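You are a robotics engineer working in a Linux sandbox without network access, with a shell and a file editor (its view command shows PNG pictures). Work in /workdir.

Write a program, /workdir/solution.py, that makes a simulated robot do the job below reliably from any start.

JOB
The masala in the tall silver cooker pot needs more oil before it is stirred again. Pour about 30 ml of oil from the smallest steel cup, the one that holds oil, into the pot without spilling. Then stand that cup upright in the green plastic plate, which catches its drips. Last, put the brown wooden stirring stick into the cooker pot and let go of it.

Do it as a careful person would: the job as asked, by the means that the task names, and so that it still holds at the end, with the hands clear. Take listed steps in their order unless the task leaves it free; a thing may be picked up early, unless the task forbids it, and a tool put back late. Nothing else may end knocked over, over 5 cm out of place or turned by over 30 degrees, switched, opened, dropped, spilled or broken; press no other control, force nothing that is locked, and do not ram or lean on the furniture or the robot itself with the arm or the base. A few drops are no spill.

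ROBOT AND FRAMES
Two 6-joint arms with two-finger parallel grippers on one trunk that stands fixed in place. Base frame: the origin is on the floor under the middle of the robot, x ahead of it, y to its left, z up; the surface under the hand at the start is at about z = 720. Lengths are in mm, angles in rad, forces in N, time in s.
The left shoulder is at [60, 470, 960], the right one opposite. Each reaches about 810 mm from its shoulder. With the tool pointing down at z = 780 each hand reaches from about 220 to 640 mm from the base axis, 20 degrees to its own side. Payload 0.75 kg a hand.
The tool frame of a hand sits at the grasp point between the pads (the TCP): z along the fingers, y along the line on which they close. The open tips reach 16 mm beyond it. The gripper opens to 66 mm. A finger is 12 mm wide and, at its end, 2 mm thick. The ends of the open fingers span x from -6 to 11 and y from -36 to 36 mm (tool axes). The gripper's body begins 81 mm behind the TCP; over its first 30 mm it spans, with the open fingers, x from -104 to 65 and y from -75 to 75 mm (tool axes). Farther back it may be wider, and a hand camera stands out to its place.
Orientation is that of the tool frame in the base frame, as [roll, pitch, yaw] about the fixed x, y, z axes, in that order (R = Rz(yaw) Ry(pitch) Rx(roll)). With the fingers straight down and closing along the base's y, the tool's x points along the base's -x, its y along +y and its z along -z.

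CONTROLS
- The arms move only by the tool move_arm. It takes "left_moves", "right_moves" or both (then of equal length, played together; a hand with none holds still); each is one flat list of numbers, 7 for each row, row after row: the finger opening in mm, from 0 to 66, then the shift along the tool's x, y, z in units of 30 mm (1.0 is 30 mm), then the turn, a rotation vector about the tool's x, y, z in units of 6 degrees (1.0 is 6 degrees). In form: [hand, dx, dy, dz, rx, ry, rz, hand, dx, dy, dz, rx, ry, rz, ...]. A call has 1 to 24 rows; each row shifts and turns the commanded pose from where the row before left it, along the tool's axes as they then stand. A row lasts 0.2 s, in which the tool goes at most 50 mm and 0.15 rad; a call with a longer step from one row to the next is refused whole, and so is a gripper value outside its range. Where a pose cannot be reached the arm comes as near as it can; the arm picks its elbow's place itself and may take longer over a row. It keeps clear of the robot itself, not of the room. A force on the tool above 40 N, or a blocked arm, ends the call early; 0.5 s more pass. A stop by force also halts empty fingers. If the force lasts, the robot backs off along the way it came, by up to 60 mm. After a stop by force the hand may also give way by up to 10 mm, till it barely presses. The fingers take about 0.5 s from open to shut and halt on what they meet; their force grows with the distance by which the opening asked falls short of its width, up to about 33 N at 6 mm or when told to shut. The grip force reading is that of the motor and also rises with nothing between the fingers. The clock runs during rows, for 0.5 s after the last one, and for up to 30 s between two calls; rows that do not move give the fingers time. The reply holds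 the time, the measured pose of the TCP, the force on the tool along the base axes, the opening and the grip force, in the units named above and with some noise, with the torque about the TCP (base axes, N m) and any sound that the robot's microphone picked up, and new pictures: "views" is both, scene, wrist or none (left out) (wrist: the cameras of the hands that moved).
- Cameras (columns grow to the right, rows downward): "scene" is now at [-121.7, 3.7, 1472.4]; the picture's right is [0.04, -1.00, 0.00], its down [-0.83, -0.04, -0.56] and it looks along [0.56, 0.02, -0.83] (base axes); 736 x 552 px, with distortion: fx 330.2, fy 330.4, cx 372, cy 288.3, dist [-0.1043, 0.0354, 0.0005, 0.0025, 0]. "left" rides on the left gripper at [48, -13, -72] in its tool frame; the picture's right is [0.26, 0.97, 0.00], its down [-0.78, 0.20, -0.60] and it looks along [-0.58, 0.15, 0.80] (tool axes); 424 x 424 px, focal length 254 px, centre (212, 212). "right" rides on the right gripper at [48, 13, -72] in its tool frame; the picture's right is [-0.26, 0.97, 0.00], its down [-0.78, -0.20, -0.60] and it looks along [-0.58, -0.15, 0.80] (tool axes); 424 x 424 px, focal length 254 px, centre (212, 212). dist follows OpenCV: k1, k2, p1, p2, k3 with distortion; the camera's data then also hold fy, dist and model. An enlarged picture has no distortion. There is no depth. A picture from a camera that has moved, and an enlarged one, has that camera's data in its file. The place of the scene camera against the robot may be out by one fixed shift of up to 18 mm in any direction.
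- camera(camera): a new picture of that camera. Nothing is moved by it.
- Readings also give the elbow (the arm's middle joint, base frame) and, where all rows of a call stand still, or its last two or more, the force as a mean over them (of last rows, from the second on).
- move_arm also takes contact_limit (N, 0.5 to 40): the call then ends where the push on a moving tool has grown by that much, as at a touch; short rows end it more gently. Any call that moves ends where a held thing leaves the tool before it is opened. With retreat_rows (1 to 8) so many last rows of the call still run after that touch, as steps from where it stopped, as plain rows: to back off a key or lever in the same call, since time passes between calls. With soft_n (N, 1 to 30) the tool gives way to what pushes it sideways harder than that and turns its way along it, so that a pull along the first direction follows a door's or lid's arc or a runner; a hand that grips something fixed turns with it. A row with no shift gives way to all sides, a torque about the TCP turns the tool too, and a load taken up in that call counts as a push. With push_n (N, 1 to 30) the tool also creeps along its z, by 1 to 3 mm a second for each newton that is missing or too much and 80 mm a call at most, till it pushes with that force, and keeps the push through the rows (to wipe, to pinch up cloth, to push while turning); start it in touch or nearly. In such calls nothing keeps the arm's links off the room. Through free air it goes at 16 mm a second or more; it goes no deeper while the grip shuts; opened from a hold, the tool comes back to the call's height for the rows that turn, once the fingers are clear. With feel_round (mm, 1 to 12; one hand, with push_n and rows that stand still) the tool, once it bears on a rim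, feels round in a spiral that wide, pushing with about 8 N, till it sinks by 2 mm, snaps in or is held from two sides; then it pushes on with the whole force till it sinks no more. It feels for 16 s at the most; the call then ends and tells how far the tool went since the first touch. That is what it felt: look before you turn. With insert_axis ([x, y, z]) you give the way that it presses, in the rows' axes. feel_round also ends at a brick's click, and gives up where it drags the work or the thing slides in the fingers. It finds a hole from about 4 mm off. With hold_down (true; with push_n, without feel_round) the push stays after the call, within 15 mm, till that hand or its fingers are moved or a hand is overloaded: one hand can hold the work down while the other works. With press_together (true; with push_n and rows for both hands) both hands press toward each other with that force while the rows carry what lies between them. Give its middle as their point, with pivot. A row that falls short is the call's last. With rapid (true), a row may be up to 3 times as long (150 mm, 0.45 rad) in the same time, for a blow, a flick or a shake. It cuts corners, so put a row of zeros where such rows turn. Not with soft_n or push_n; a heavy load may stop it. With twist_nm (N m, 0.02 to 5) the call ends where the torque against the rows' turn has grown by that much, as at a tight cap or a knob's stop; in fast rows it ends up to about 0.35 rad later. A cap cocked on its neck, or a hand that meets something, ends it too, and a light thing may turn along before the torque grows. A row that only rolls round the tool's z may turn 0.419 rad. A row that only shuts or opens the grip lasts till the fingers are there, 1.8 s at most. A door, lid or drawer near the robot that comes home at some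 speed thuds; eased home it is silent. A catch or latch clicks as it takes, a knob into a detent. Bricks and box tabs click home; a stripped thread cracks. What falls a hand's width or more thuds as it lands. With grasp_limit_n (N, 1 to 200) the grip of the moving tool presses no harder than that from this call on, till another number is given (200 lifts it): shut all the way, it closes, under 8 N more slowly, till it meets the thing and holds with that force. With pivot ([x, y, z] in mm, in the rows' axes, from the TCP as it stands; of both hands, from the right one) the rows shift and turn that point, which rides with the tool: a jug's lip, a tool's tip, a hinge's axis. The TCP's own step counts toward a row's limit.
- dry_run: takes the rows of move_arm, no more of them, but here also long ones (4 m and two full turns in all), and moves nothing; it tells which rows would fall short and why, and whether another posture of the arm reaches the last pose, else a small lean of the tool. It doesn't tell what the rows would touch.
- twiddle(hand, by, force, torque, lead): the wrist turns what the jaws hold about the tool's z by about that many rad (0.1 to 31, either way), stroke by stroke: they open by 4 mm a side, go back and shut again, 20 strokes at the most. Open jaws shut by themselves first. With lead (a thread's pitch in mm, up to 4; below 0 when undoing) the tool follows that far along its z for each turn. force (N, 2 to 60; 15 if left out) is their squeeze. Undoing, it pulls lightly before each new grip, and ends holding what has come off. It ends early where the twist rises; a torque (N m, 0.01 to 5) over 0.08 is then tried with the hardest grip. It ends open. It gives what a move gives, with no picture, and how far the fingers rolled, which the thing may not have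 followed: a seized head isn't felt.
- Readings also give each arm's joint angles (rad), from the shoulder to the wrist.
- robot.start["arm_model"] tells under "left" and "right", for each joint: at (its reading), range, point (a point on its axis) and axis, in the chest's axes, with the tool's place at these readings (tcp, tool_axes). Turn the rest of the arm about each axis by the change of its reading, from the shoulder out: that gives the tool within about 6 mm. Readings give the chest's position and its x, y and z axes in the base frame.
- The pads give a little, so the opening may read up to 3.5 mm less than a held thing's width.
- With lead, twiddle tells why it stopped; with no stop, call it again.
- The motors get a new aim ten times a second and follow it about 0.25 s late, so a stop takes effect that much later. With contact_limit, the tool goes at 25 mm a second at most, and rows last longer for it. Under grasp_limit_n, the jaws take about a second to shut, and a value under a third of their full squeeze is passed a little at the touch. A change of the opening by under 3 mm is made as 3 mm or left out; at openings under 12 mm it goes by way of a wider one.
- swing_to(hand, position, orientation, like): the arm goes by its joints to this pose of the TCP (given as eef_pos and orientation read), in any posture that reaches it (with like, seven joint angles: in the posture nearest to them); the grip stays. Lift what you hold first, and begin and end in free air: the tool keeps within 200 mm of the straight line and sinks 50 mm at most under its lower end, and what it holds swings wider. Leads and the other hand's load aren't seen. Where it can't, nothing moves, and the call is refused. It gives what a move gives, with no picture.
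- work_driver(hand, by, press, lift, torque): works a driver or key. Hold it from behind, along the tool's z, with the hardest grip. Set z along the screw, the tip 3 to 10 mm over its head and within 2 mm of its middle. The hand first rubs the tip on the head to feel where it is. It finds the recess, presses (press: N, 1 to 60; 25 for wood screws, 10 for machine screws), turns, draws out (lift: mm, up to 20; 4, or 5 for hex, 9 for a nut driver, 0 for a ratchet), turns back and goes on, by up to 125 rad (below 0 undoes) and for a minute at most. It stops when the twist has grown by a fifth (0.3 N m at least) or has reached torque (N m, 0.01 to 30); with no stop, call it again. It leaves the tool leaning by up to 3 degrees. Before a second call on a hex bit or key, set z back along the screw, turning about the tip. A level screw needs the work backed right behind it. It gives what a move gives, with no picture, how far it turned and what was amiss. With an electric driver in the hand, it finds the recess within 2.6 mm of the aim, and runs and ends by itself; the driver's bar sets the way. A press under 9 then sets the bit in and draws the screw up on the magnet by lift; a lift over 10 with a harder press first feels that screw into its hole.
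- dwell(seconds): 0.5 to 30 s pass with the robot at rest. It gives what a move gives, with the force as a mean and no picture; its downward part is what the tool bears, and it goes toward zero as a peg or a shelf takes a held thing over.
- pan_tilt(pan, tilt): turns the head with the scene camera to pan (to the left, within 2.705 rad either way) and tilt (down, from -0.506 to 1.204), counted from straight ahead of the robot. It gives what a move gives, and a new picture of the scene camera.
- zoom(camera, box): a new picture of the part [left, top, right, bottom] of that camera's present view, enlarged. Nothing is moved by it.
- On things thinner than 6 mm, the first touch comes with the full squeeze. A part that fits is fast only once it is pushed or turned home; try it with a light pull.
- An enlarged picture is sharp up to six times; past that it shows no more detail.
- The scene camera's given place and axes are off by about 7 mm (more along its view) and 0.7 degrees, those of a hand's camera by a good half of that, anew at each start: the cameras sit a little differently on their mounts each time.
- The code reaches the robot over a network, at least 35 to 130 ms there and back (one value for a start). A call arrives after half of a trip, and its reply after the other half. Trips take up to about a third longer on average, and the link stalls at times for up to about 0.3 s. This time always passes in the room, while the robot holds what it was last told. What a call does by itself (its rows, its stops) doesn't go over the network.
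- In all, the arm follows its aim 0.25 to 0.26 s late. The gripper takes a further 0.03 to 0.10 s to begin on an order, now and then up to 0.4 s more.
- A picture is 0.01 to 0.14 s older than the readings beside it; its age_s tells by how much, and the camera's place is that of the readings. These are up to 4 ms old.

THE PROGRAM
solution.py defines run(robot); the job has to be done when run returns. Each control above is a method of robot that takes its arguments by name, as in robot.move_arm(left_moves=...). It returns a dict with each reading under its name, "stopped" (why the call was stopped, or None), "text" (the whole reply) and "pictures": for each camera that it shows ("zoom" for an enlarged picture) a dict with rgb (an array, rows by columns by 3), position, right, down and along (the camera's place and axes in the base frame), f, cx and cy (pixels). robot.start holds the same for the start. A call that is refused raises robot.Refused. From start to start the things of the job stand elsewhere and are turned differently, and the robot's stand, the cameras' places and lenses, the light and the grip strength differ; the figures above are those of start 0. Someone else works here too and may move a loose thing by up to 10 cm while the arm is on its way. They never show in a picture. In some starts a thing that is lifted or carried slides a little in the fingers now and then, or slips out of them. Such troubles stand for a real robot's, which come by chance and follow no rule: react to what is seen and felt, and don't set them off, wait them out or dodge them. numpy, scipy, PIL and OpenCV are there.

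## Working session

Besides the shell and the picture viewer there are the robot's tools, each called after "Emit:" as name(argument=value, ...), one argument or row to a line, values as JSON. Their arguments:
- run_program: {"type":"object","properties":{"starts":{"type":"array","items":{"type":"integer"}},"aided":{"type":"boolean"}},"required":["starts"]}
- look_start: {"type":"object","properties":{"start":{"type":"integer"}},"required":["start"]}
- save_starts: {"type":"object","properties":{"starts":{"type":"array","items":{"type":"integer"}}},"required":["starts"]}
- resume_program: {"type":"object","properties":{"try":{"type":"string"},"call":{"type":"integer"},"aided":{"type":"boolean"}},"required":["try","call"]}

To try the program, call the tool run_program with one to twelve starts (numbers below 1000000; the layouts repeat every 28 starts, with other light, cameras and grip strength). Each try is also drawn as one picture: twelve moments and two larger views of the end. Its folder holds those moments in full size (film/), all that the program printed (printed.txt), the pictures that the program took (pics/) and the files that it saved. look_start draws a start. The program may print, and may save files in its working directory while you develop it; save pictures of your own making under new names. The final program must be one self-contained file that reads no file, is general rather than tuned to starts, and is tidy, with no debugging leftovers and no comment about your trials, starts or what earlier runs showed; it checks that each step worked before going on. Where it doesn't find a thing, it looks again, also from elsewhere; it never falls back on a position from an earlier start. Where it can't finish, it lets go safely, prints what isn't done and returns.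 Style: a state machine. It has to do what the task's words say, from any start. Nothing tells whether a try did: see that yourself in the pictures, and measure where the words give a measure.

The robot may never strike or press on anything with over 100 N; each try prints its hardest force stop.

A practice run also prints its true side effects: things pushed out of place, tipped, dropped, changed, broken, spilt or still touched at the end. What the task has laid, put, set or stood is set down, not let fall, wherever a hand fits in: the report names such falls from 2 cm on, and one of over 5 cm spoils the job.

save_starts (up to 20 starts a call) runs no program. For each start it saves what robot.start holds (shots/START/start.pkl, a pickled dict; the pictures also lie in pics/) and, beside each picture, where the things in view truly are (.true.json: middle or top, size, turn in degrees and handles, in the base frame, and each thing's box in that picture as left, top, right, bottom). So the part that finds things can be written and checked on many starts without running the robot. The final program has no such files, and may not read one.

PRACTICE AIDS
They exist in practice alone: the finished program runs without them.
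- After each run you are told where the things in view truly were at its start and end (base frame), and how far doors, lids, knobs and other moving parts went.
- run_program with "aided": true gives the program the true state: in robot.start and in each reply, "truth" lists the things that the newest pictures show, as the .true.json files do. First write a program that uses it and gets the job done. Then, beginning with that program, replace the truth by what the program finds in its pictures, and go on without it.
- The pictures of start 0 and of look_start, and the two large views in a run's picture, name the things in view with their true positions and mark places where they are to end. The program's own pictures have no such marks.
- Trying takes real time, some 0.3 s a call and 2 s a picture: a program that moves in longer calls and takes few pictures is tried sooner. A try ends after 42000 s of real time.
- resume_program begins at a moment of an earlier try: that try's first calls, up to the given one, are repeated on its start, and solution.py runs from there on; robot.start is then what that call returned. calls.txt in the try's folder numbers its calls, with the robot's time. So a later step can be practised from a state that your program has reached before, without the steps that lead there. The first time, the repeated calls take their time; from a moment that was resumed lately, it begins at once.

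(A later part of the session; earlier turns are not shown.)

```bash
cd /workdir; ls -R runs/003_start0; cat runs/003_start0/calls.txt; head -c 3000 runs/003_start0/printed.txt; cat > dev/mont.py <<'E'
import sys
from PIL import Image, ImageDraw
import os
def mont(files,out,cols=3,size=None):
    ims=[Image.open(f).convert('RGB') for f in files]
    if size: ims=[i.resize((int(i.width*size/i.height),size),Image.LANCZOS) for i in ims]
    w=max(i.width for i in ims);h=max(i.height for i in ims)
    rows=(len(ims)+cols-1)//cols
    m=Image.new('RGB',(w*min(cols,len(ims)),h*rows))
    for k,i in enumerate(ims):
        ImageDraw.Draw(i).text((4,4),'/'.join(files[k].split('/')[-3:]).replace('/pics',''),fill=(255,0,0))
        m.paste(i,((k%cols)*w,(k//cols)*h))
    m.save(out)
if __name__=='__main__':
    mont(sys.argv[4:],sys.argv[1],int(sys.argv[2]),int(sys.argv[3]) or None)
E
python3 dev/mont.py dev/a.png 2 550 runs/003_start0/pics/*zoom*.png
```

```text
runs/003_start0:
calls.txt
film
film.png
pics
printed.txt
solution.py

runs/003_start0/film:
00_0s.png
01_0s.png
02_0s.png
03_1s.png
04_1s.png
05_1s.png
06_1s.png
07_1s.png
08_1s.png
09_1s.png
10_1s.png
11_1s.png

runs/003_start0/pics:
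000_left.json
000_left.png
000_right.json
000_right.png
000_scene.json
000_scene.png
001_zoom.json
001_zoom.png
002_zoom.json
002_zoom.png
003_zoom.json
003_zoom.png
004_zoom.json
004_zoom.png
1 0.1 s zoom
2 0.3 s zoom
3 0.4 s zoom
4 0.5 s zoom
5 0.6 s dry_run
[{'name': 'small oil cup', 'centre': [477.0, -335.0, 751.0], 'size': [66.0, 66.0, 62.0], 'yaw': -169.0, 'tilt': 0, 'foot_top_z': [720.0, 782.0]}, {'name': 'pressure cooker pot', 'centre': [430.0, 0.0, 788.0], 'size': [220.0, 220.0, 135.0], 'yaw': -90.0, 'tilt': 0, 'foot_top_z': [720.0, 855.0]}, {'name': 'green plastic plate', 'centre': [327.0, -276.0, 729.0], 'size': [160.0, 160.0, 19.0], 'yaw': 90.0, 'tilt': 0, 'foot_top_z': [720.0, 739.0]}, {'name': 'wooden stirring stick', 'centre': [504.0, 217.0, 724.0], 'size': [200.0, 24.0, 9.0], 'yaw': 2.0, 'tilt': 0, 'foot_top_z': [720.0, 729.0]}, {'name': 'blue jar lid', 'centre': [648.0, -39.0, 838.0], 'size': [81.0, 81.0, 28.0], 'yaw': -90.0, 'tilt': 0, 'foot_top_z': [824.0, 853.0]}]
{'position': array([-121.7,    3.7, 1472.4]), 'right': array([ 0.0431, -0.9991,  0.    ]), 'down': array([-0.8302, -0.0358, -0.5563]), 'along': array([ 0.5558,  0.024 , -0.831 ]), 'f': 2212.1, 'cx': -505.9, 'cy': 484.3, 'age_s': 0.046, 'rgb': (550, 736, 3)}
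6.70 times; it has an f, cx and cy of its own
{'position': array([ 249.5, -175.1, 1180.1]), 'right': array([ 0.2542,  0.9672, -0.0073]), 'down': array([ 0.781 , -0.2008,  0.5914]), 'along': array([ 0.5705, -0.156 , -0.8064]), 'f': 1498.0, 'cx': 494.7, 'cy': 347.4, 'age_s': 0.034, 'rgb': (424, 424, 3)}
{'position': array([-121.7,    3.7, 1472.4]), 'right': array([ 0.0431, -0.9991,  0.    ]), 'down': array([-0.8302, -0.0358, -0.5563]), 'along': array([ 0.5558,  0.024 , -0.831 ]), 'f': 1384.1, 'cx': 325.8, 'cy': 400.1, 'age_s': 0.03, 'rgb': (550, 736, 3)}
{'position': array([ 238.2,   36.7, 1130.5]), 'right': array([-0.2561,  0.9665,  0.0122]), 'down': array([0.7797, 0.1991, 0.5936]), 'along': array([ 0.5714,  0.1616, -0.8047]), 'f': 898.8, 'cx': 35.3, 'cy': 212.0, 'age_s': 0.042, 'rgb': (424, 424, 3)}
{'stopped': None, 'text': 'right hand would fall short: row 4 (row 4: joint 2 at its end (1 is at the shoulder); short by 107.0 mm and 0.0 rad; no clear posture reaches the last pose from here)', 'right hand would fall short': 'row 4 (row 4: joint 2 at its end (1 is at the shoulder); short by 107.0 mm and 0.0 rad; no clear posture reaches the last pose from here)', 'truth': [{'name': 'small oil cup', 'centre': [477.0, -335.0, 751.0], 'size': [66.0, 66.0, 62.0], 'yaw': -169.0, 'tilt': 0, 'foot_top_z': [720.0, 782.0]}, {'name': 'pressure cooker pot', 'centre': [430.0, 0.0, 788.0], 'size': [220.0, 220.0, 135.0], 'yaw': -90.0, 'tilt': 0, 'foot_top_z': [720.0, 855.0]}, {'name': 'green plastic plate', 'centre': [327.0, -276.0, 729.0], 'size': [160.0, 160.0, 19.0], 'yaw': 90.0, 'tilt': 0, 'foot_top_z': [720.0, 739.0]}, {'name': 'wooden stirring stick', 'centre': [504.0, 217.0, 724.0], 'size': [200.0, 24.0, 9.0], 'yaw': 2.0, 'tilt': 0, 'foot_top_z': [720.0, 729.0]}, {'name': 'blue jar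 lid', 'centre': [648.0, -39.0, 838.0], 'size': [81.0, 81.0, 28.0], 'yaw': -90.0, 'tilt': 0, 'foot_top_z': [824.0, 853.0]}], 'pictures': {}}
Traceback (most recent call last):
```

View /workdir/dev/a.png

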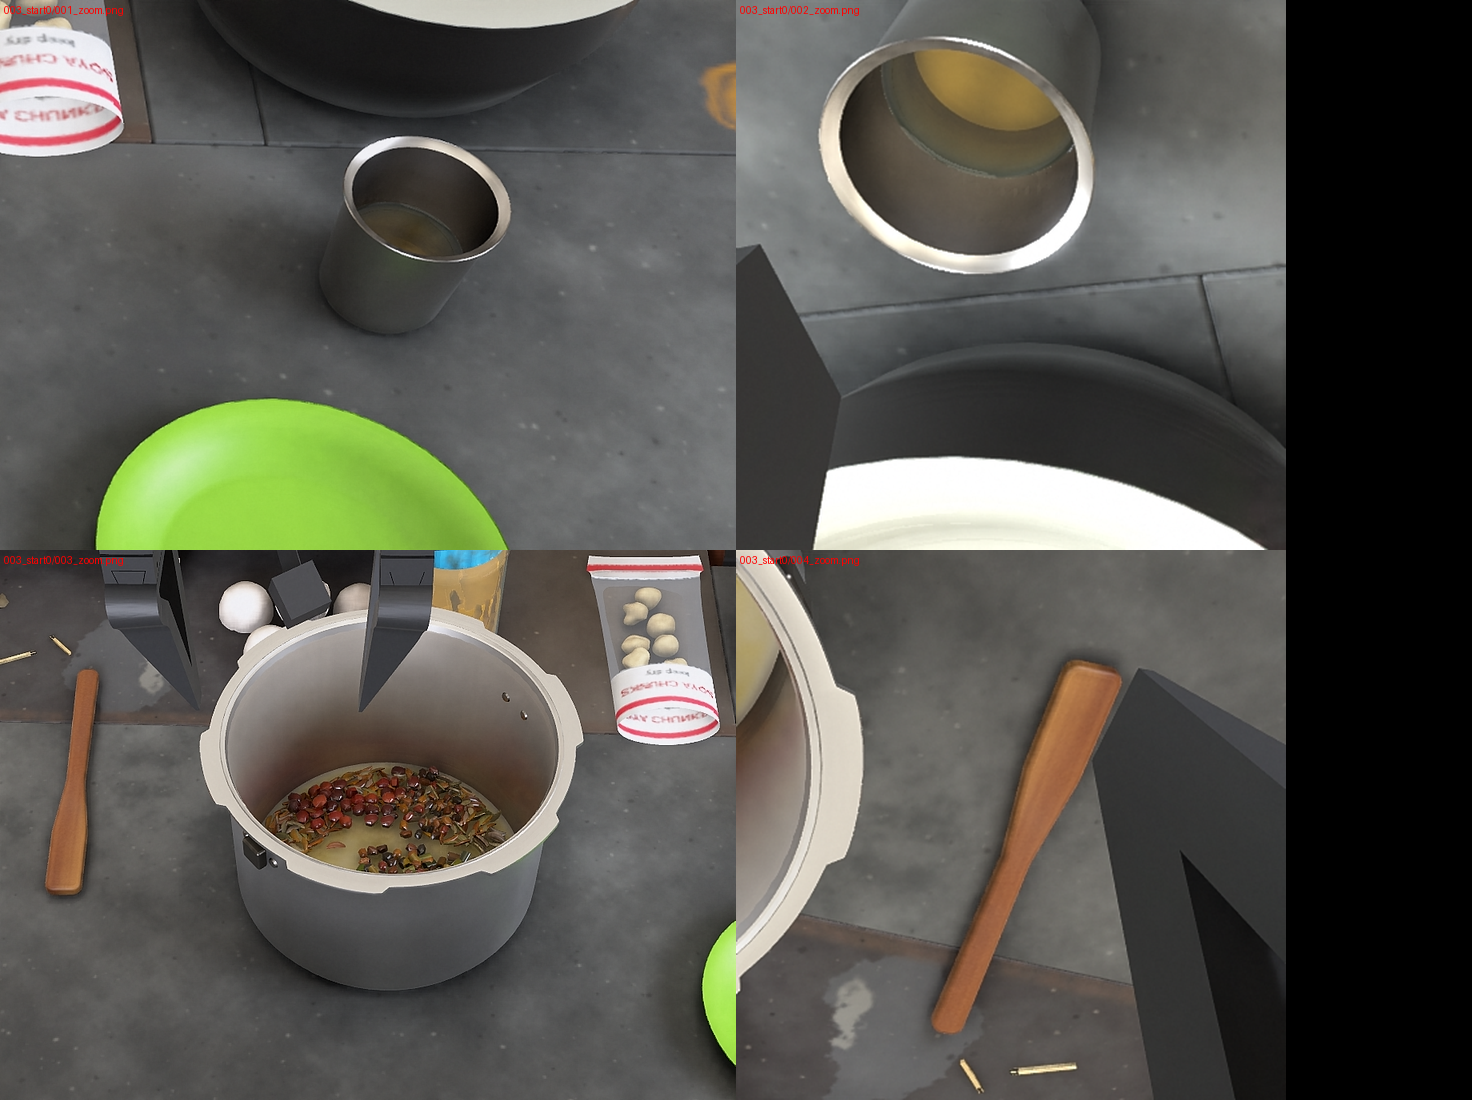

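```bash
cd /workdir; cat > dev/lib.py <<'E'
import numpy as np, cv2, pickle
from scipy.spatial.transform import Rotation as Rot
rad=np.radians; deg=np.degrees
np.set_printoptions(precision=2,suppress=True,linewidth=160)
def Rx(a): return Rot.from_rotvec([a,0,0]).as_matrix()
def Ry(a): return Rot.from_rotvec([0,a,0]).as_matrix()
def Rz(a): return Rot.from_rotvec([0,0,a]).as_matrix()
def rv(R): return Rot.from_matrix(R).as_rotvec()
def vr(v): return Rot.from_rotvec(v).as_matrix()
def pose(r,h):
    return np.array(r[h+'_eef_pos'],float), Rot.from_euler('xyz',r[h+'_orientation']).as_matrix()
def toolR(heading,dip,roll=0):
    return Rz(heading)@Ry(np.pi/2+dip)@Rz(roll)
def project(pic,P):
    P=np.atleast_2d(P)-pic['position']
    x=P@pic['right'];y=P@pic['down'];z=P@pic['along']
    x=x/z;y=y/z
    if 'dist' in pic and pic['dist'] is not None:
        k1,k2,p1,p2,k3=pic['dist'];r2=x*x+y*y
        g=1+k1*r2+k2*r2*r2+k3*r2**3
        x,y=x*g+2*p1*x*y+p2*(r2+2*x*x),y*g+p1*(r2+2*y*y)+2*p2*x*y
    return np.stack([pic['f']*x+pic['cx'],pic.get('fy',pic['f'])*y+pic['cy']],1)
LIM=np.array([[-3.054,3.054],[-1.815,1.222],[0.035,3.107],[-3.054,3.054],[-1.833,2.199],[-3.054,3.054]])
def ik(hand,p,R):
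    sg=1 if hand=='right' else -1
    w=p-200*R[:,2]-np.array([60,-470*sg,960])
    h=np.arctan2(w[1],w[0]); r=np.hypot(w[0],w[1]); d=np.linalg.norm(w)
    a,b=305.9,300
    if d>a+b-1: return []
    A=np.arccos((a*a+d*d-b*b)/(2*a*d)); B=np.arccos((b*b+d*d-a*a)/(2*b*d))
    v=np.arctan2(r,w[2]); q1=v-A-0.1974; t=v+B
    M=(Rz(h)@Ry(t)).T@R
    out=[]
    for s in (1,-1):
        q5=s*np.arccos(np.clip(M[2,2],-1,1)); q4=np.arctan2(s*M[1,2],s*M[0,2]); q6=np.arctan2(s*M[2,1],-s*M[2,0])
        out.append(np.array([sg*h,q1,t-q1,sg*q4,q5,sg*q6]))
    return out
def margin(q): return np.minimum(q-LIM[:,0],LIM[:,1]-q).min()
def q7(q): return [float(x) for x in (q[0],q[1],0,q[2],q[3],q[4],q[5])]
class Arm:
    def __init__(s,robot,hand):
        s.robot=robot;s.hand=hand;s.open=66;s.take(robot.start)
    def take(s,r):
        s.r=r;s.p,s.R=pose(r,s.hand);s.q=np.delete(np.array(r[s.hand+'_joint angles']),2);return r
    def rows(s,poses,**kw):
        p,R=s.p,s.R;rows=[]
        for p1,R1 in poses:
            rows.append([s.open,*(R.T@(p1-p)/30),*(deg(rv(R.T@R1))/6)]);p,R=p1,R1
        for i in range(0,len(rows),24):
            k=dict(kw)
            if i+24<len(rows): k.pop('views',None)
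            r=s.take(s.robot.move_arm(**{s.hand+'_moves':[float(x) for row in rows[i:i+24] for x in row]},**k))
            if r['stopped']: print('STOP',r['stopped']);break
        return r
    def line(s,p,R=None,step=30,turn=0.1,**kw):
        R=s.R if R is None else R;p=np.array(p,float)
        w=rv(s.R.T@R);n=int(max(np.linalg.norm(p-s.p)/step,np.linalg.norm(w)/turn))+1
        return s.rows([(s.p+(p-s.p)*k/n,s.R@vr(w*k/n)) for k in range(1,n+1)],**kw)
    def go(s,p,R=None,n=2,**kw):
        R=s.R if R is None else R;p=np.array(p,float)
        for i in range(n):
            r=s.line(p,R,**kw)
            print(s.hand,'err',s.p-p,deg(rv(s.R@R.T)),'q',deg(s.q),'F',r[s.hand+'_force'])
            if r['stopped']:break
        return r
    def swing(s,p,R,like=None):
        kw={} if like is None else {'like':q7(like)}
        r=s.take(s.robot.swing_to(hand=s.hand,position=[float(x) for x in p],orientation=[float(x) for x in Rot.from_matrix(R).as_euler('xyz')],**kw))
        print('swing',s.p-p,deg(rv(s.R@R.T)),deg(s.q),r['stopped']);return r
    def grip(s,o,**kw):
        s.open=o;r=s.rows([(s.p,s.R)]*3,**kw);print('grip',r[s.hand+'_opening'],r[s.hand+'_gripper_force'],r[s.hand+'_force']);return r
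def zoom_at(robot,cam,pic,P,half):
    u,v=project(pic,P)[0]
    h,w=pic['rgb'].shape[:2]
    b=[max(0,u-half),max(0,v-half),min(w,u+half),min(h,v+half)]
    return robot.zoom(camera=cam,box=[int(x) for x in b])
def truth(r,name):
    for t in r['truth']:
        if name in t['name']: return t
E
cat dev/lib.py > solution.py; cat >> solution.py <<'E'
def run(robot):
    s=robot.start
    sc=s['pictures']['scene']
    cup=np.array(truth(s,'oil cup')['centre'])
    L=Arm(robot,'left');A=Arm(robot,'right')
    print([deg(q) for q in ik('right',A.p,A.R)],deg(A.q))
    L.go([330,330,1050],toolR(0,np.pi/2))
    # side view of the fingers
    p=np.array([330,-60,1080.])
    y=(sc['position']-p);y/=np.linalg.norm(y)
    z=np.array([0,1,0.]);z-=y*(z@y);z/=np.linalg.norm(z)
    R=np.stack([np.cross(y,z),y,z],1)
    sols=ik('right',p,R);print([deg(q) for q in sols])
    A.swing(p,R,sols[0]);r=A.go(p,R)
    A.grip(0)
    r=zoom_at(robot,'scene',sc,A.p-30*A.R[:,2],46)
    pickle.dump((A.p,A.R,r['pictures']['zoom']),open('f1.pkl','wb'))
    r=zoom_at(robot,'scene',sc,A.p-70*A.R[:,2],100)
    pickle.dump((A.p,A.R,r['pictures']['zoom']),open('f2.pkl','wb'))
    robot.camera(camera='right')
    A.grip(66)
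    A.go(p,R@Rz(-np.pi/2))
    r=zoom_at(robot,'scene',sc,A.p-50*A.R[:,2],70)
    pickle.dump((A.p,A.R,r['pictures']['zoom']),open('f3.pkl','wb'))
    # over the cup, camera on top
    hd=np.arctan2(cup[1]+470,cup[0]-60)+rad(20)
    R=toolR(hd,rad(45),np.pi)
    p=cup+[0,0,200]
    sols=ik('right',p,R);print([deg(q) for q in sols])
    A.swing(p,R,sols[0]);r=A.go(p,R)
    robot.camera(camera='right');robot.camera(camera='scene')
    A.go(cup+[0,0,80],R)
    robot.camera(camera='right')
    zoom_at(robot,'scene',sc,A.p-50*A.R[:,2],70)
E
```

```text
(no output)
```

Emit:
run_program(
  starts=[0],
  aided=true,
)

```text
start 0: the program ran to its end; ended at 26 s after 22 calls; force stops 0; side effects: none; picture: runs/004_start0/film.png
truly, at the start (base frame, mm): small oil cup middle [477.0, -335.0, 751.0], turned -169.0 degrees; pressure cooker pot middle [430.0, 0.0, 788.0], turned -90.0 degrees; green plastic plate middle [327.0, -276.0, 729.0], turned 90.0 degrees; wooden stirring stick middle [504.0, 217.0, 724.0], turned 2.0 degrees; blue jar lid middle [648.0, -39.0, 838.0], turned -90.0 degrees
truly, at the end (base frame, mm): small oil cup middle [477.0, -335.0, 751.0], turned -169.0 degrees; pressure cooker pot middle [430.0, 0.0, 788.0], turned -90.0 degrees; green plastic plate middle [327.0, -276.0, 729.0], turned 90.0 degrees; wooden stirring stick middle [504.0, 217.0, 724.0], turned 2.0 degrees; aluminium cover plate middle [658.0, -365.0, 801.0], turned -90.0 degrees; soya chunk middle [613.0, -210.0, 729.0], turned -148.0 degrees; black iron pot middle [658.0, -365.0, 764.0], turned -90.0 degrees; soya chunk middle [639.0, -204.0, 728.0], turned 108.0 degrees; soya chunk middle [619.0, -182.0, 728.0], turned -171.0 degrees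; open soya chunk packet middle [635.0, -196.0, 734.0]; soya chunk middle [639.0, -183.0, 727.0], turned 52.0 degrees; soya chunk middle [657.0, -202.0, 729.0], turned 11.0 degrees; soya chunk middle [671.0, -185.0, 728.0], turned -47.0 degrees; soya chunk middle [688.0, -195.0, 730.0], turned -77.0 degrees; blue jar lid middle [648.0, -39.0, 838.0], turned -90.0 degrees; turmeric jar middle [648.0, -39.0, 781.0], turned -90.0 degrees
[array([ 49.5 ,   2.68,  77.78,   0.1 , 100.03,  49.48]), array([  49.5 ,    2.68,   77.78, -179.9 , -100.03, -130.52])] [49.5   2.81 77.69  0.11 99.98 49.5 ]
left err [ 3.5 -0.8 -1.6] [0.02 1.09 0.09] q [ 26.87  -9.11 102.39   0.52  87.72  26.99] F [11.9, -7.1, 5.5]
left err [ 0.4  1.3 -0.7] [-0.26 -0.    0.02] q [ 26.87 -10.49 103.71   0.29  86.69  26.81] F [12.8, -4.6, 5.6]
[array([ 39.73,   3.42, 119.26, 114.01,  51.37, -88.76]), array([ 39.73,   3.42, 119.26, -65.99, -51.37,  91.24])]
swing [-1.9  1.  -1.6] [-0.16  0.03  0.49] [ 39.88   3.72 119.12 113.62  51.62 -88.69] None
right err [ 0.2  0.5 -2. ] [-0.08  0.2  -0.  ] q [ 39.82   3.78 119.12 114.02  51.39 -88.81] F [1.7, 1.2, 2.6]
right err [ 0.6  0.3 -2.6] [-0.19  0.32 -0.13] q [ 39.82   3.78 119.18 114.02  51.28 -88.69] F [3.9, 4.1, 2.4]
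grip 0.0 25.6 [3.9, 3.2, 1.0]
grip 65.9 0.0 [3.6, 1.6, -0.3]
right err [-0.6 -0.6 -3.9] [ 0.18  7.08 -0.34] q [  39.71    3.78  119.4   113.79   51.51 -172.  ] F [-3.1, -2.0, -1.9]
right err [-0.3 -0.7 -5. ] [-0.81  5.78  0.06] q [  39.48    3.78  119.    112.19   51.11 -172.  ] F [-1.7, -1.5, -5.1]
[array([  8.94,   0.06, 123.87,  54.84,  24.79, 106.4 ]), array([   8.94,    0.06,  123.87, -125.16,  -24.79,  -73.6 ])]
swing [ -1.2   1.6 -13.6] [-0.39  1.75  0.39] [  9.11   2.01 123.82  55.18  24.92 105.83] None
right err [-0.3  0.  -1.7] [ 0.02  0.41 -0.2 ] q [  9.     0.4  123.82  54.77  24.81 106.63] F [13.2, 2.6, -2.0]
right err [-0.2 -0.8  0. ] [-0.23 -0.08  0.11] q [  8.88   0.11 123.82  54.77  24.69 106.11] F [12.0, 2.5, -3.7]
right err [ 5.  -0.4 14.6] [ 0.07 -2.11 -0.05] q [  8.88  16.27 129.72 114.02  21.89  42.69] F [2.9, 2.4, 5.2]
right err [ 0.1 -0.2  0.4] [ 0.4   0.05 -0.41] q [  8.88  18.22 129.77 113.79  22.17  43.6 ] F [0.0, 1.3, 4.2]
```

```bash
cd /workdir; ls runs/004_start0 runs/004_start0/pics; cat > dev/fing.py <<'E'
import sys; sys.path.insert(0,'dev')
from lib import *
out=[]
for n,ax in (('f1',0),('f2',0),('f3',1)):
    p,R,pic=pickle.load(open(f'runs/004_start0/{n}.pkl','rb'))
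    k=5 if n=='f1' else 3
    half=(70 if n=='f1' else 117)
    zs=np.arange(-130 if n=='f1' else -203,30,1/k); xs=np.arange(-half,half,1/k)
    Z,X=np.meshgrid(zs,xs)
    P=p+Z.reshape(-1,1)*R[:,2]+X.reshape(-1,1)*R[:,ax]
    uv=project(pic,P).astype(np.float32).reshape(Z.shape+(2,))
    im=cv2.remap(pic['rgb'],uv[...,0],uv[...,1],cv2.INTER_CUBIC)
    im=(255*(im/255.)**0.55).astype(np.uint8)
    for z in range(-200,30,20):
        c=int((z-zs[0])*k); cv2.line(im,(c,0),(c,im.shape[0]),(255,0,0) if z==0 else (0,255,0),1); cv2.putText(im,str(z),(c,12),0,.4,(255,0,0))
    for x in range(-120,120,20):
        c=int((x-xs[0])*k); cv2.line(im,(0,c),(im.shape[1],c),(255,0,0) if x==0 else (0,255,0),1); cv2.putText(im,str(x),(0,c),0,.4,(255,0,0))
    out.append(im[:700])
cv2.imwrite('dev/a.png',np.hstack(out)[...,::-1])
E
python3 dev/fing.py; python3 dev/mont.py dev/b.png 3 480 $(ls runs/004_start0/pics/*.png | grep -v 000_ | tail -6)
```

```text
runs/004_start0:
calls.txt
f1.pkl
f2.pkl
f3.pkl
film
film.png
pics
printed.txt
solution.py

runs/004_start0/pics:
000_left.json
000_left.png
000_right.json
000_right.png
000_scene.json
000_scene.png
008_zoom.json
008_zoom.png
009_zoom.json
009_zoom.png
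010_right.json
010_right.png
015_zoom.json
015_zoom.png
021_right.json
021_right.png
022_scene.json
022_scene.png
025_right.json
025_right.png
026_zoom.json
026_zoom.png
```

View /workdir/dev/a.png

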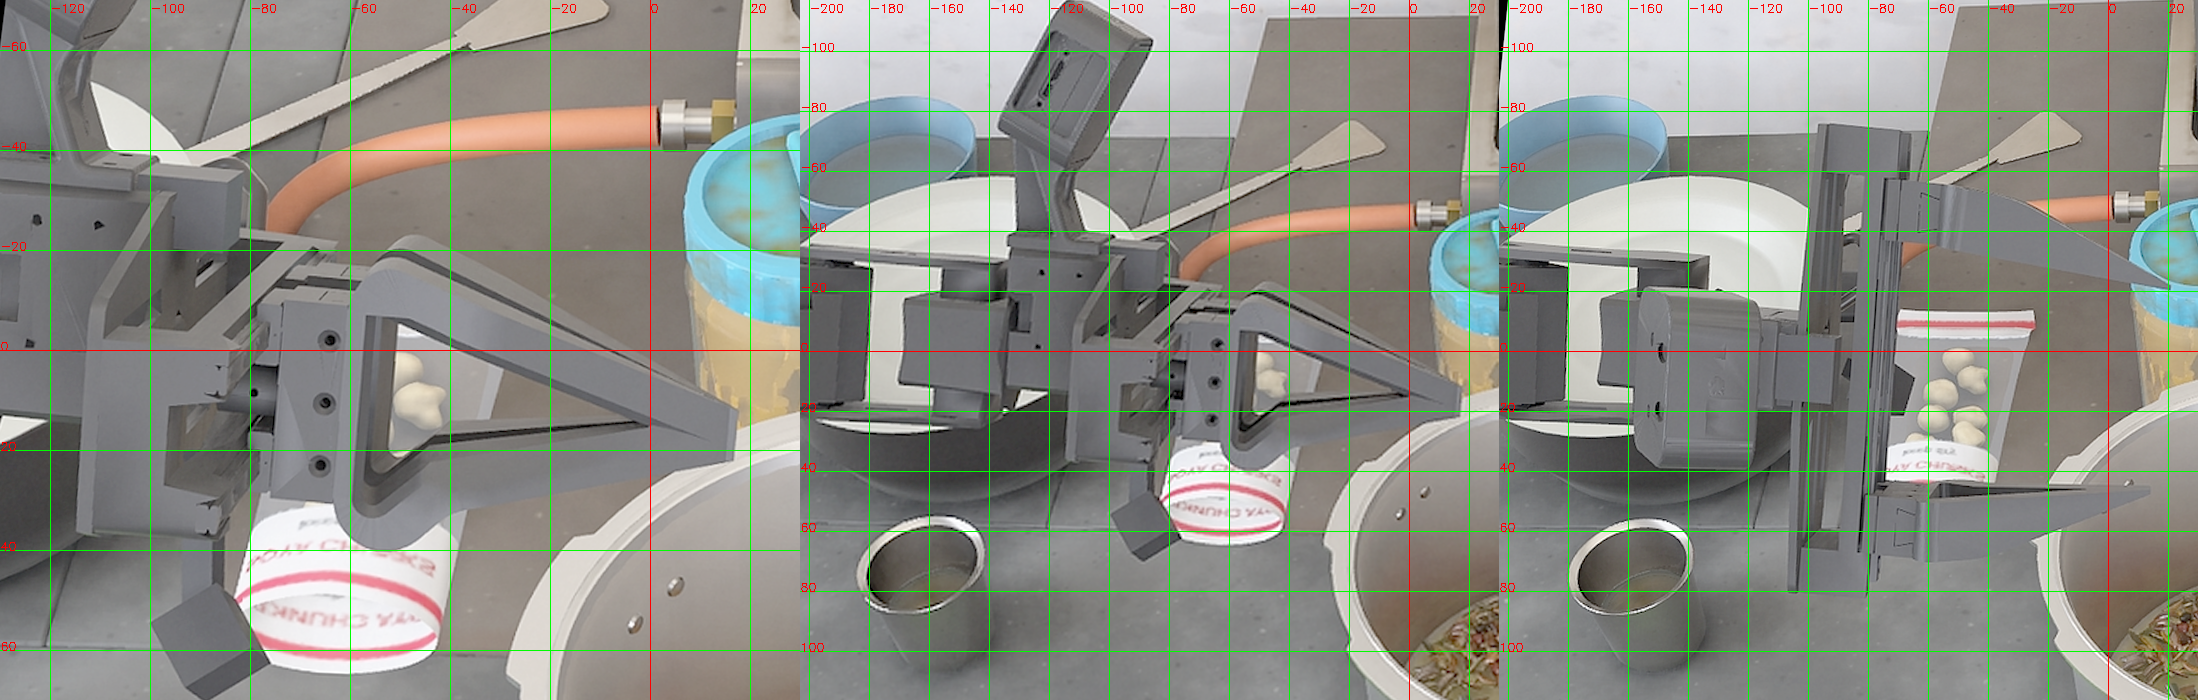

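View /workdir/dev/b.png

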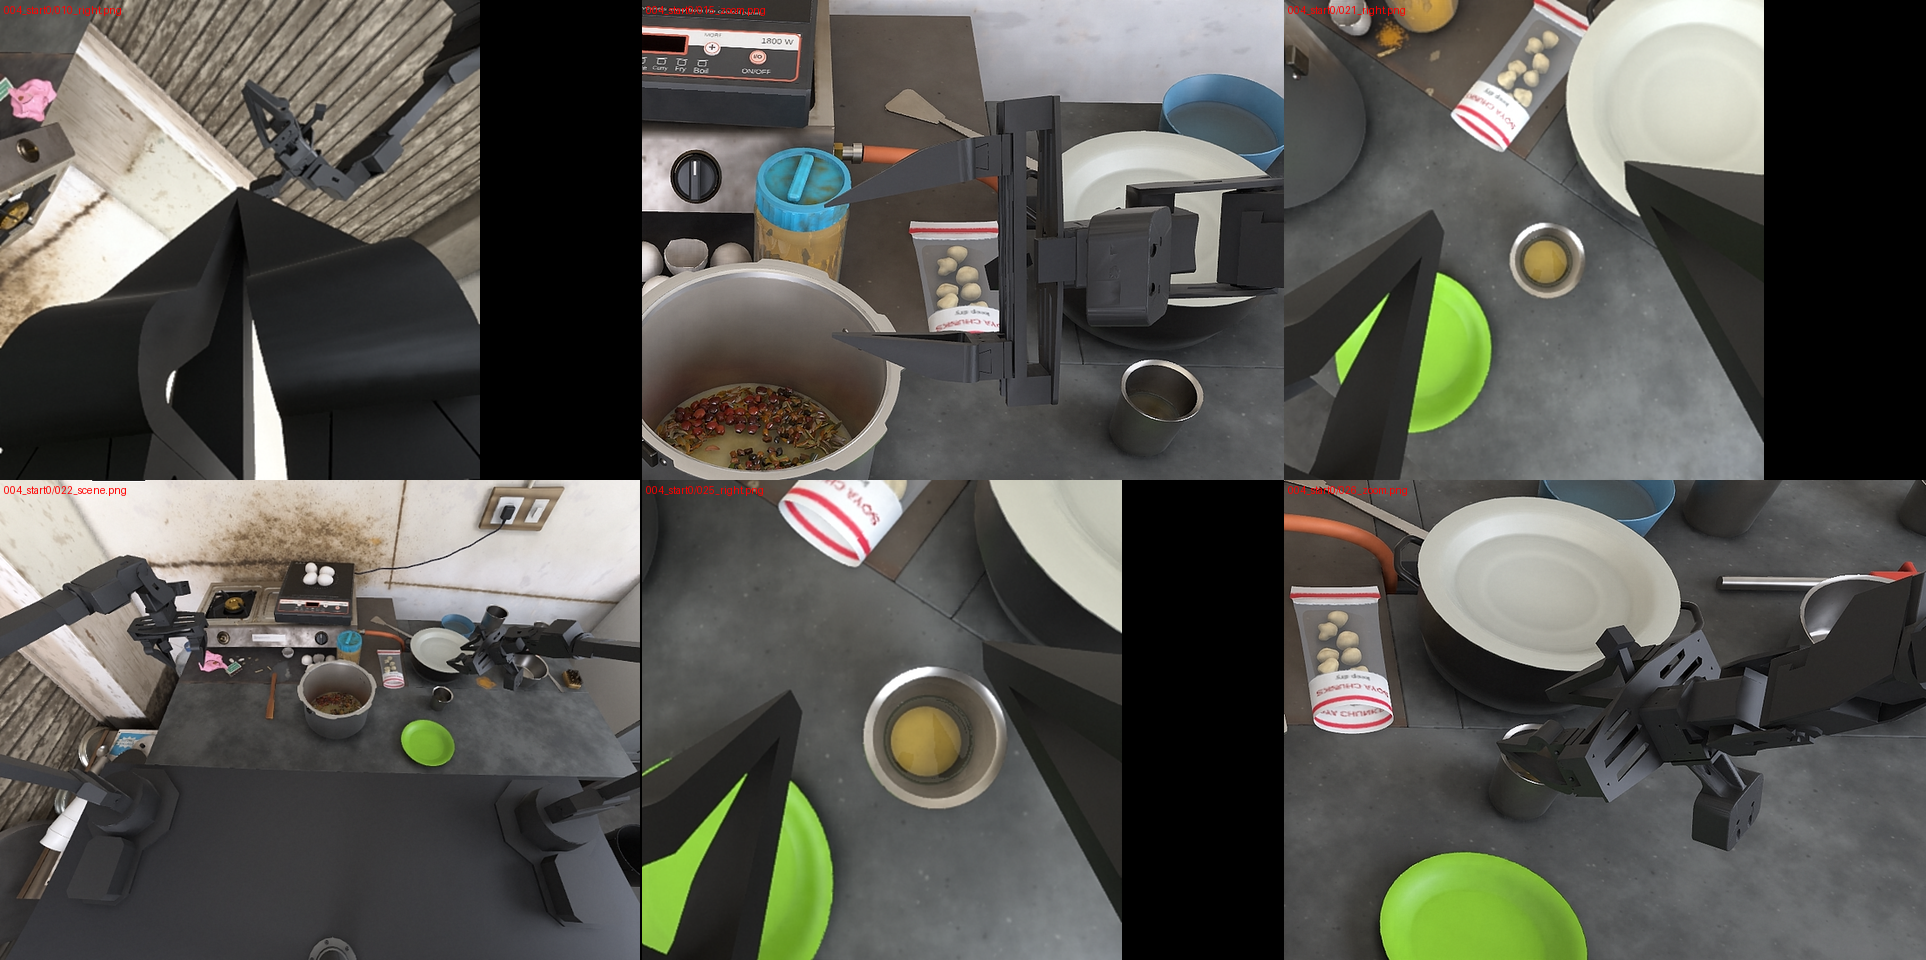

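```bash
cd /workdir; cat dev/lib.py > solution.py; cat >> solution.py <<'E'
def keep(name,A,r,key):
    pickle.dump((A.p,A.R,r['pictures'][key]),open(name+'.pkl','wb'))
def run(robot):
    s=robot.start
    sc=s['pictures']['scene']
    cup=np.array(truth(s,'oil cup')['centre'])
    L=Arm(robot,'left');A=Arm(robot,'right')
    L.go([330,330,1050],toolR(0,np.pi/2),n=1)
    # side view, camera underneath
    hd=rad(0)
    R=toolR(hd,rad(48),0)
    p=cup+[-70,0,40]
    sols=ik('right',p,R);print([deg(q) for q in sols])
    A.swing(p+[0,0,100],R,sols[0]);r=A.go(p,R)
    r=robot.camera(camera='right');keep('s0',A,r,'right')
    r=zoom_at(robot,'right',r['pictures']['right'],cup,90);keep('s1',A,r,'zoom')
    A.go(p+[0,0,180],R,n=1)
    hd=np.arctan2(cup[1]+470,cup[0]-60)+rad(20)
    R=toolR(hd,rad(45),np.pi)
    p=cup+[0,0,200]
    sols=ik('right',p,R);print([deg(q) for q in sols])
    A.swing(p,R,sols[0])
    for i,off in enumerate(([0,0,75],[-35,-25,75],[35,-25,75])):
        A.go(cup+off,R)
        r=robot.camera(camera='right');keep(f't{i}',A,r,'right')
        r=zoom_at(robot,'right',r['pictures']['right'],cup+[0,0,20],85);keep(f'u{i}',A,r,'zoom')
E
python3 - <<'E'
import cv2,numpy as np
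ims=[cv2.imread(f'/workdir/shots/{s}/pics/000_right.png') for s in range(8)]+[cv2.imread(f'/workdir/shots/{s}/pics/000_left.png') for s in range(4)]
for i in ims:
    cv2.drawMarker(i,(134,187),(0,0,255),0,10);cv2.drawMarker(i,(301,144),(0,0,255),0,10)
cv2.imwrite('/workdir/dev/b.png',np.vstack([np.hstack(ims[k:k+4]) for k in (0,4,8)]))
E
```

```text
(no output)
```

Emit:
run_program(
  starts=[0],
  aided=true,
)

```text
start 0: the program ran to its end; ended at 20 s after 20 calls; force stops 0; side effects: none; picture: runs/005_start0/film.png
truly, at the start (base frame, mm): small oil cup middle [477.0, -335.0, 751.0], turned -169.0 degrees; pressure cooker pot middle [430.0, 0.0, 788.0], turned -90.0 degrees; green plastic plate middle [327.0, -276.0, 729.0], turned 90.0 degrees; wooden stirring stick middle [504.0, 217.0, 724.0], turned 2.0 degrees; blue jar lid middle [648.0, -39.0, 838.0], turned -90.0 degrees
truly, at the end (base frame, mm): small oil cup middle [477.0, -335.0, 751.0], turned -169.0 degrees; pressure cooker pot middle [430.0, 0.0, 788.0], turned -90.0 degrees; green plastic plate middle [327.0, -276.0, 729.0], turned 90.0 degrees; wooden stirring stick middle [504.0, 217.0, 724.0], turned 2.0 degrees; aluminium cover plate middle [658.0, -365.0, 801.0], turned -90.0 degrees; black iron pot middle [658.0, -365.0, 764.0], turned -90.0 degrees; soya chunk middle [613.0, -210.0, 729.0], turned -148.0 degrees; soya chunk middle [639.0, -204.0, 728.0], turned 108.0 degrees; open soya chunk packet middle [635.0, -196.0, 734.0]; soya chunk middle [619.0, -182.0, 728.0], turned -171.0 degrees; soya chunk middle [657.0, -202.0, 729.0], turned 11.0 degrees; gas hose middle [752.0, -247.0, 651.0]; blue jar lid middle [648.0, -39.0, 838.0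], turned -90.0 degrees; turmeric jar middle [648.0, -39.0, 781.0], turned -90.0 degrees; steel mixing bowl middle [630.0, -670.0, 751.0], turned -90.0 degrees; bowl of soapy water middle [860.0, -480.0, 743.0], turned -90.0 degrees
truly, parts that move: power key slides from 0 (shut) to 2 (open) mm: -0 at the start, -0 to -0 on the way, -0 at the end
left err [ 3.5 -0.8 -1.6] [0.02 1.09 0.09] q [ 26.87  -9.11 102.39   0.52  87.72  26.99] F [11.9, -7.1, 5.5]
[array([  32.35,   19.21,  141.93, -129.46,   27.63,  158.1 ]), array([ 32.35,  19.21, 141.93,  50.54, -27.63, -21.9 ])]
swing [-1.4 -0.6 -9.9] [-1.07  1.49 -0.32] [ 32.6    0.11 139.   -75.97  22.12 100.61] None
right err [2.2 3.4 8.5] [ 1.16 -0.81  0.06] q [  32.37   17.82  141.81 -129.37   26.99  158.31] F [0.8, -0.2, 5.1]
right err [ 0.3  1.6 -0.2] [ 0.24 -0.17  0.59] q [  32.31   19.48  141.81 -130.92   27.62  159.11] F [-0.6, -0.5, 5.3]
right err [ -4.1  -2.4 -12.9] [-1.46  1.19 -0.15] q [ 32.77 -11.92 133.33 -45.38  31.51  66.29] F [2.7, -1.0, -9.9]
[array([  8.94,   0.06, 123.87,  54.84,  24.79, 106.4 ]), array([   8.94,    0.06,  123.87, -125.16,  -24.79,  -73.6 ])]
swing [-5.7  1.4 -6.1] [-0.4   0.74  0.71] [  9.22   0.17 124.68  55.12  24.81 105.6 ] None
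right err [8.1 0.3 6.7] [-0.04 -0.51 -0.19] q [  9.    18.79 128.29 113.22  21.6   43.89] F [2.7, 2.1, 4.5]
right err [ 0.8 -1.1 -0.6] [ 0.15 -0.43 -0.67] q [  8.88  19.19 130.12 118.49  22.52  38.67] F [3.0, 0.5, 5.9]
right err [ -4.4   0.2 -12.1] [0.01 1.99 0.03] q [  4.98  16.79 137.8  117.8   25.9   35.12] F [11.3, 3.3, -10.2]
right err [-1.4  0.3  0.3] [0.1  0.11 0.19] q [  4.93  14.78 138.2  117.8   26.13  34.78] F [11.7, 1.8, -9.0]
right err [-1.9  1.   9.9] [ 0.16 -1.01  0.45] q [  3.9   21.03 123.42 101.3   24.29  51.8 ] F [-13.0, 0.4, 3.8]
right err [ 0.6 -0.2  0.3] [ 0.21 -0.24 -0.22] q [  3.9   22.69 122.73 102.27  24.01  51.28] F [-12.1, -1.7, 5.6]
```

View /workdir/dev/b.png

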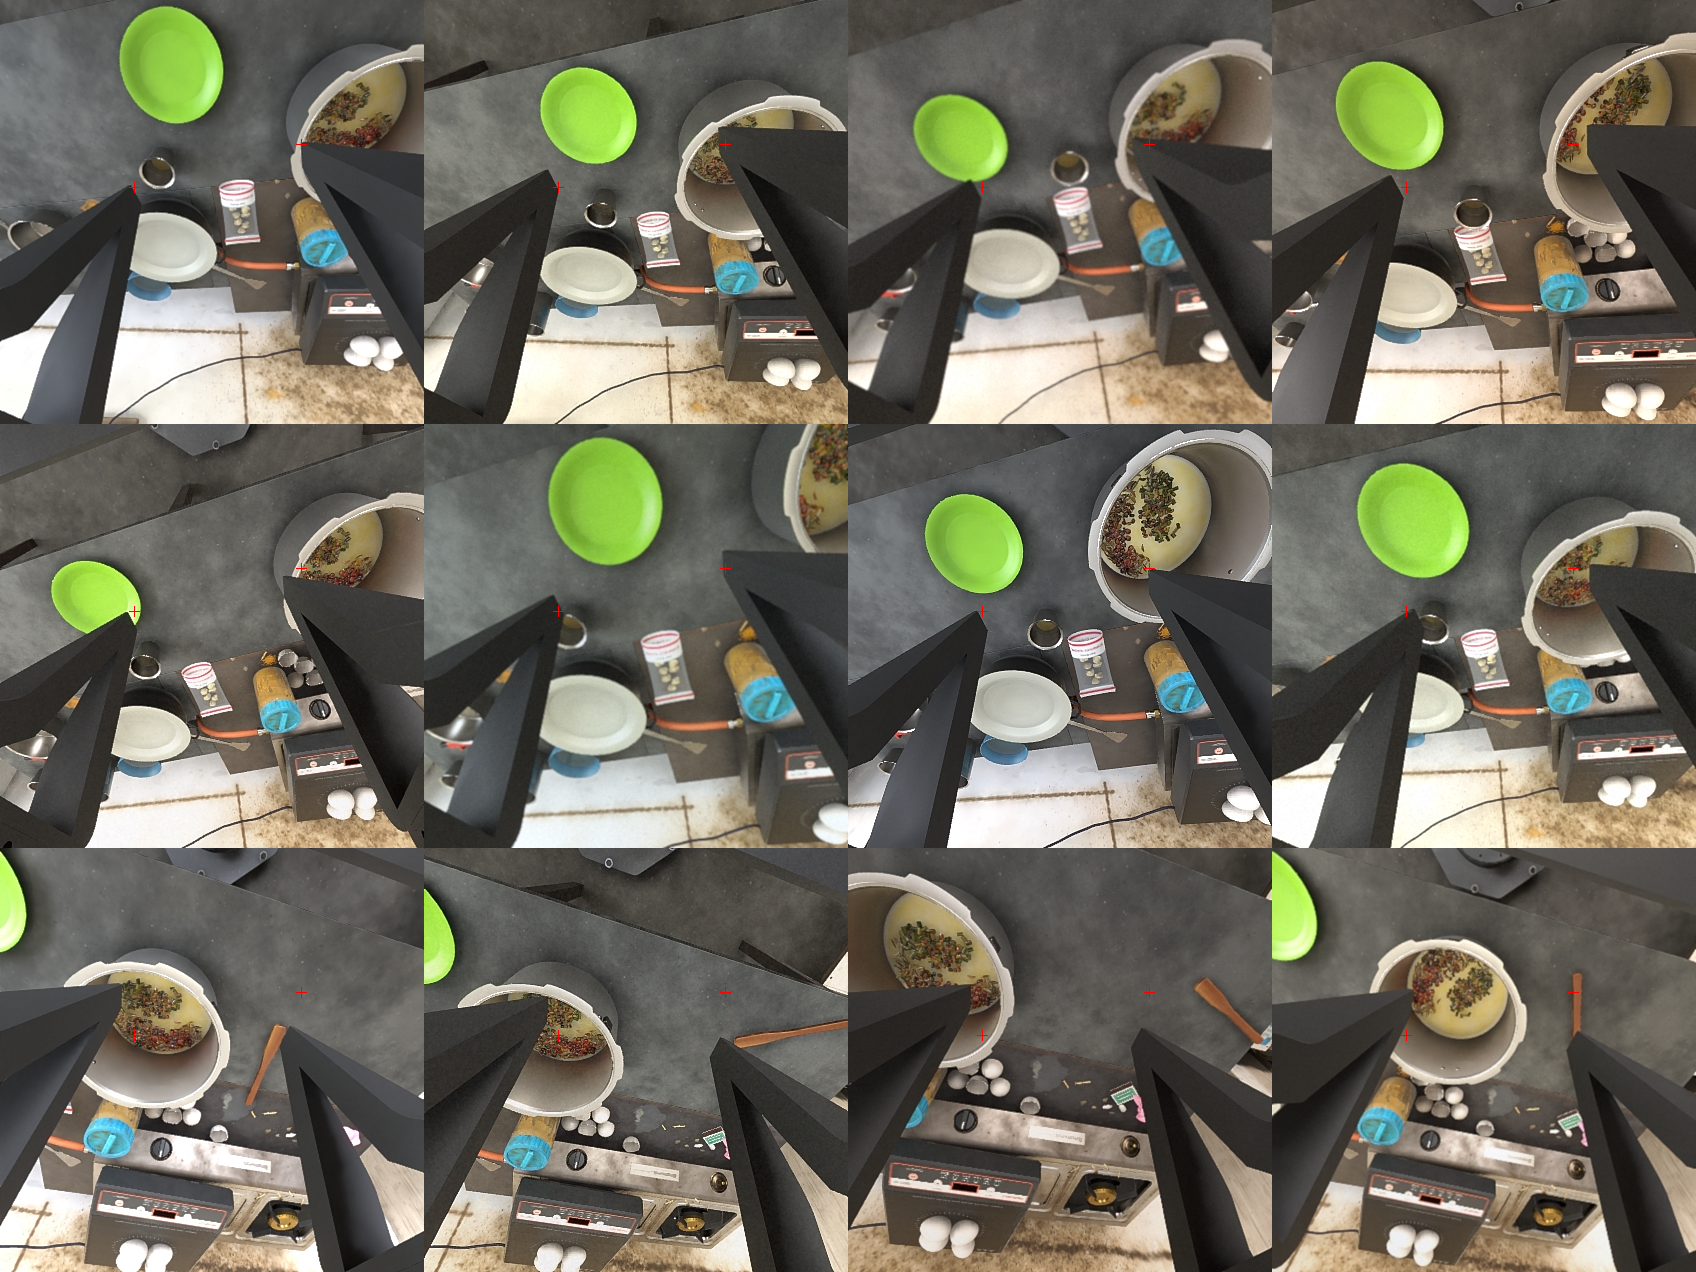

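```bash
cd /workdir; python3 dev/mont.py dev/a.png 2 760 runs/005_start0/pics/*zoom.png
```

```text
(no output)
```

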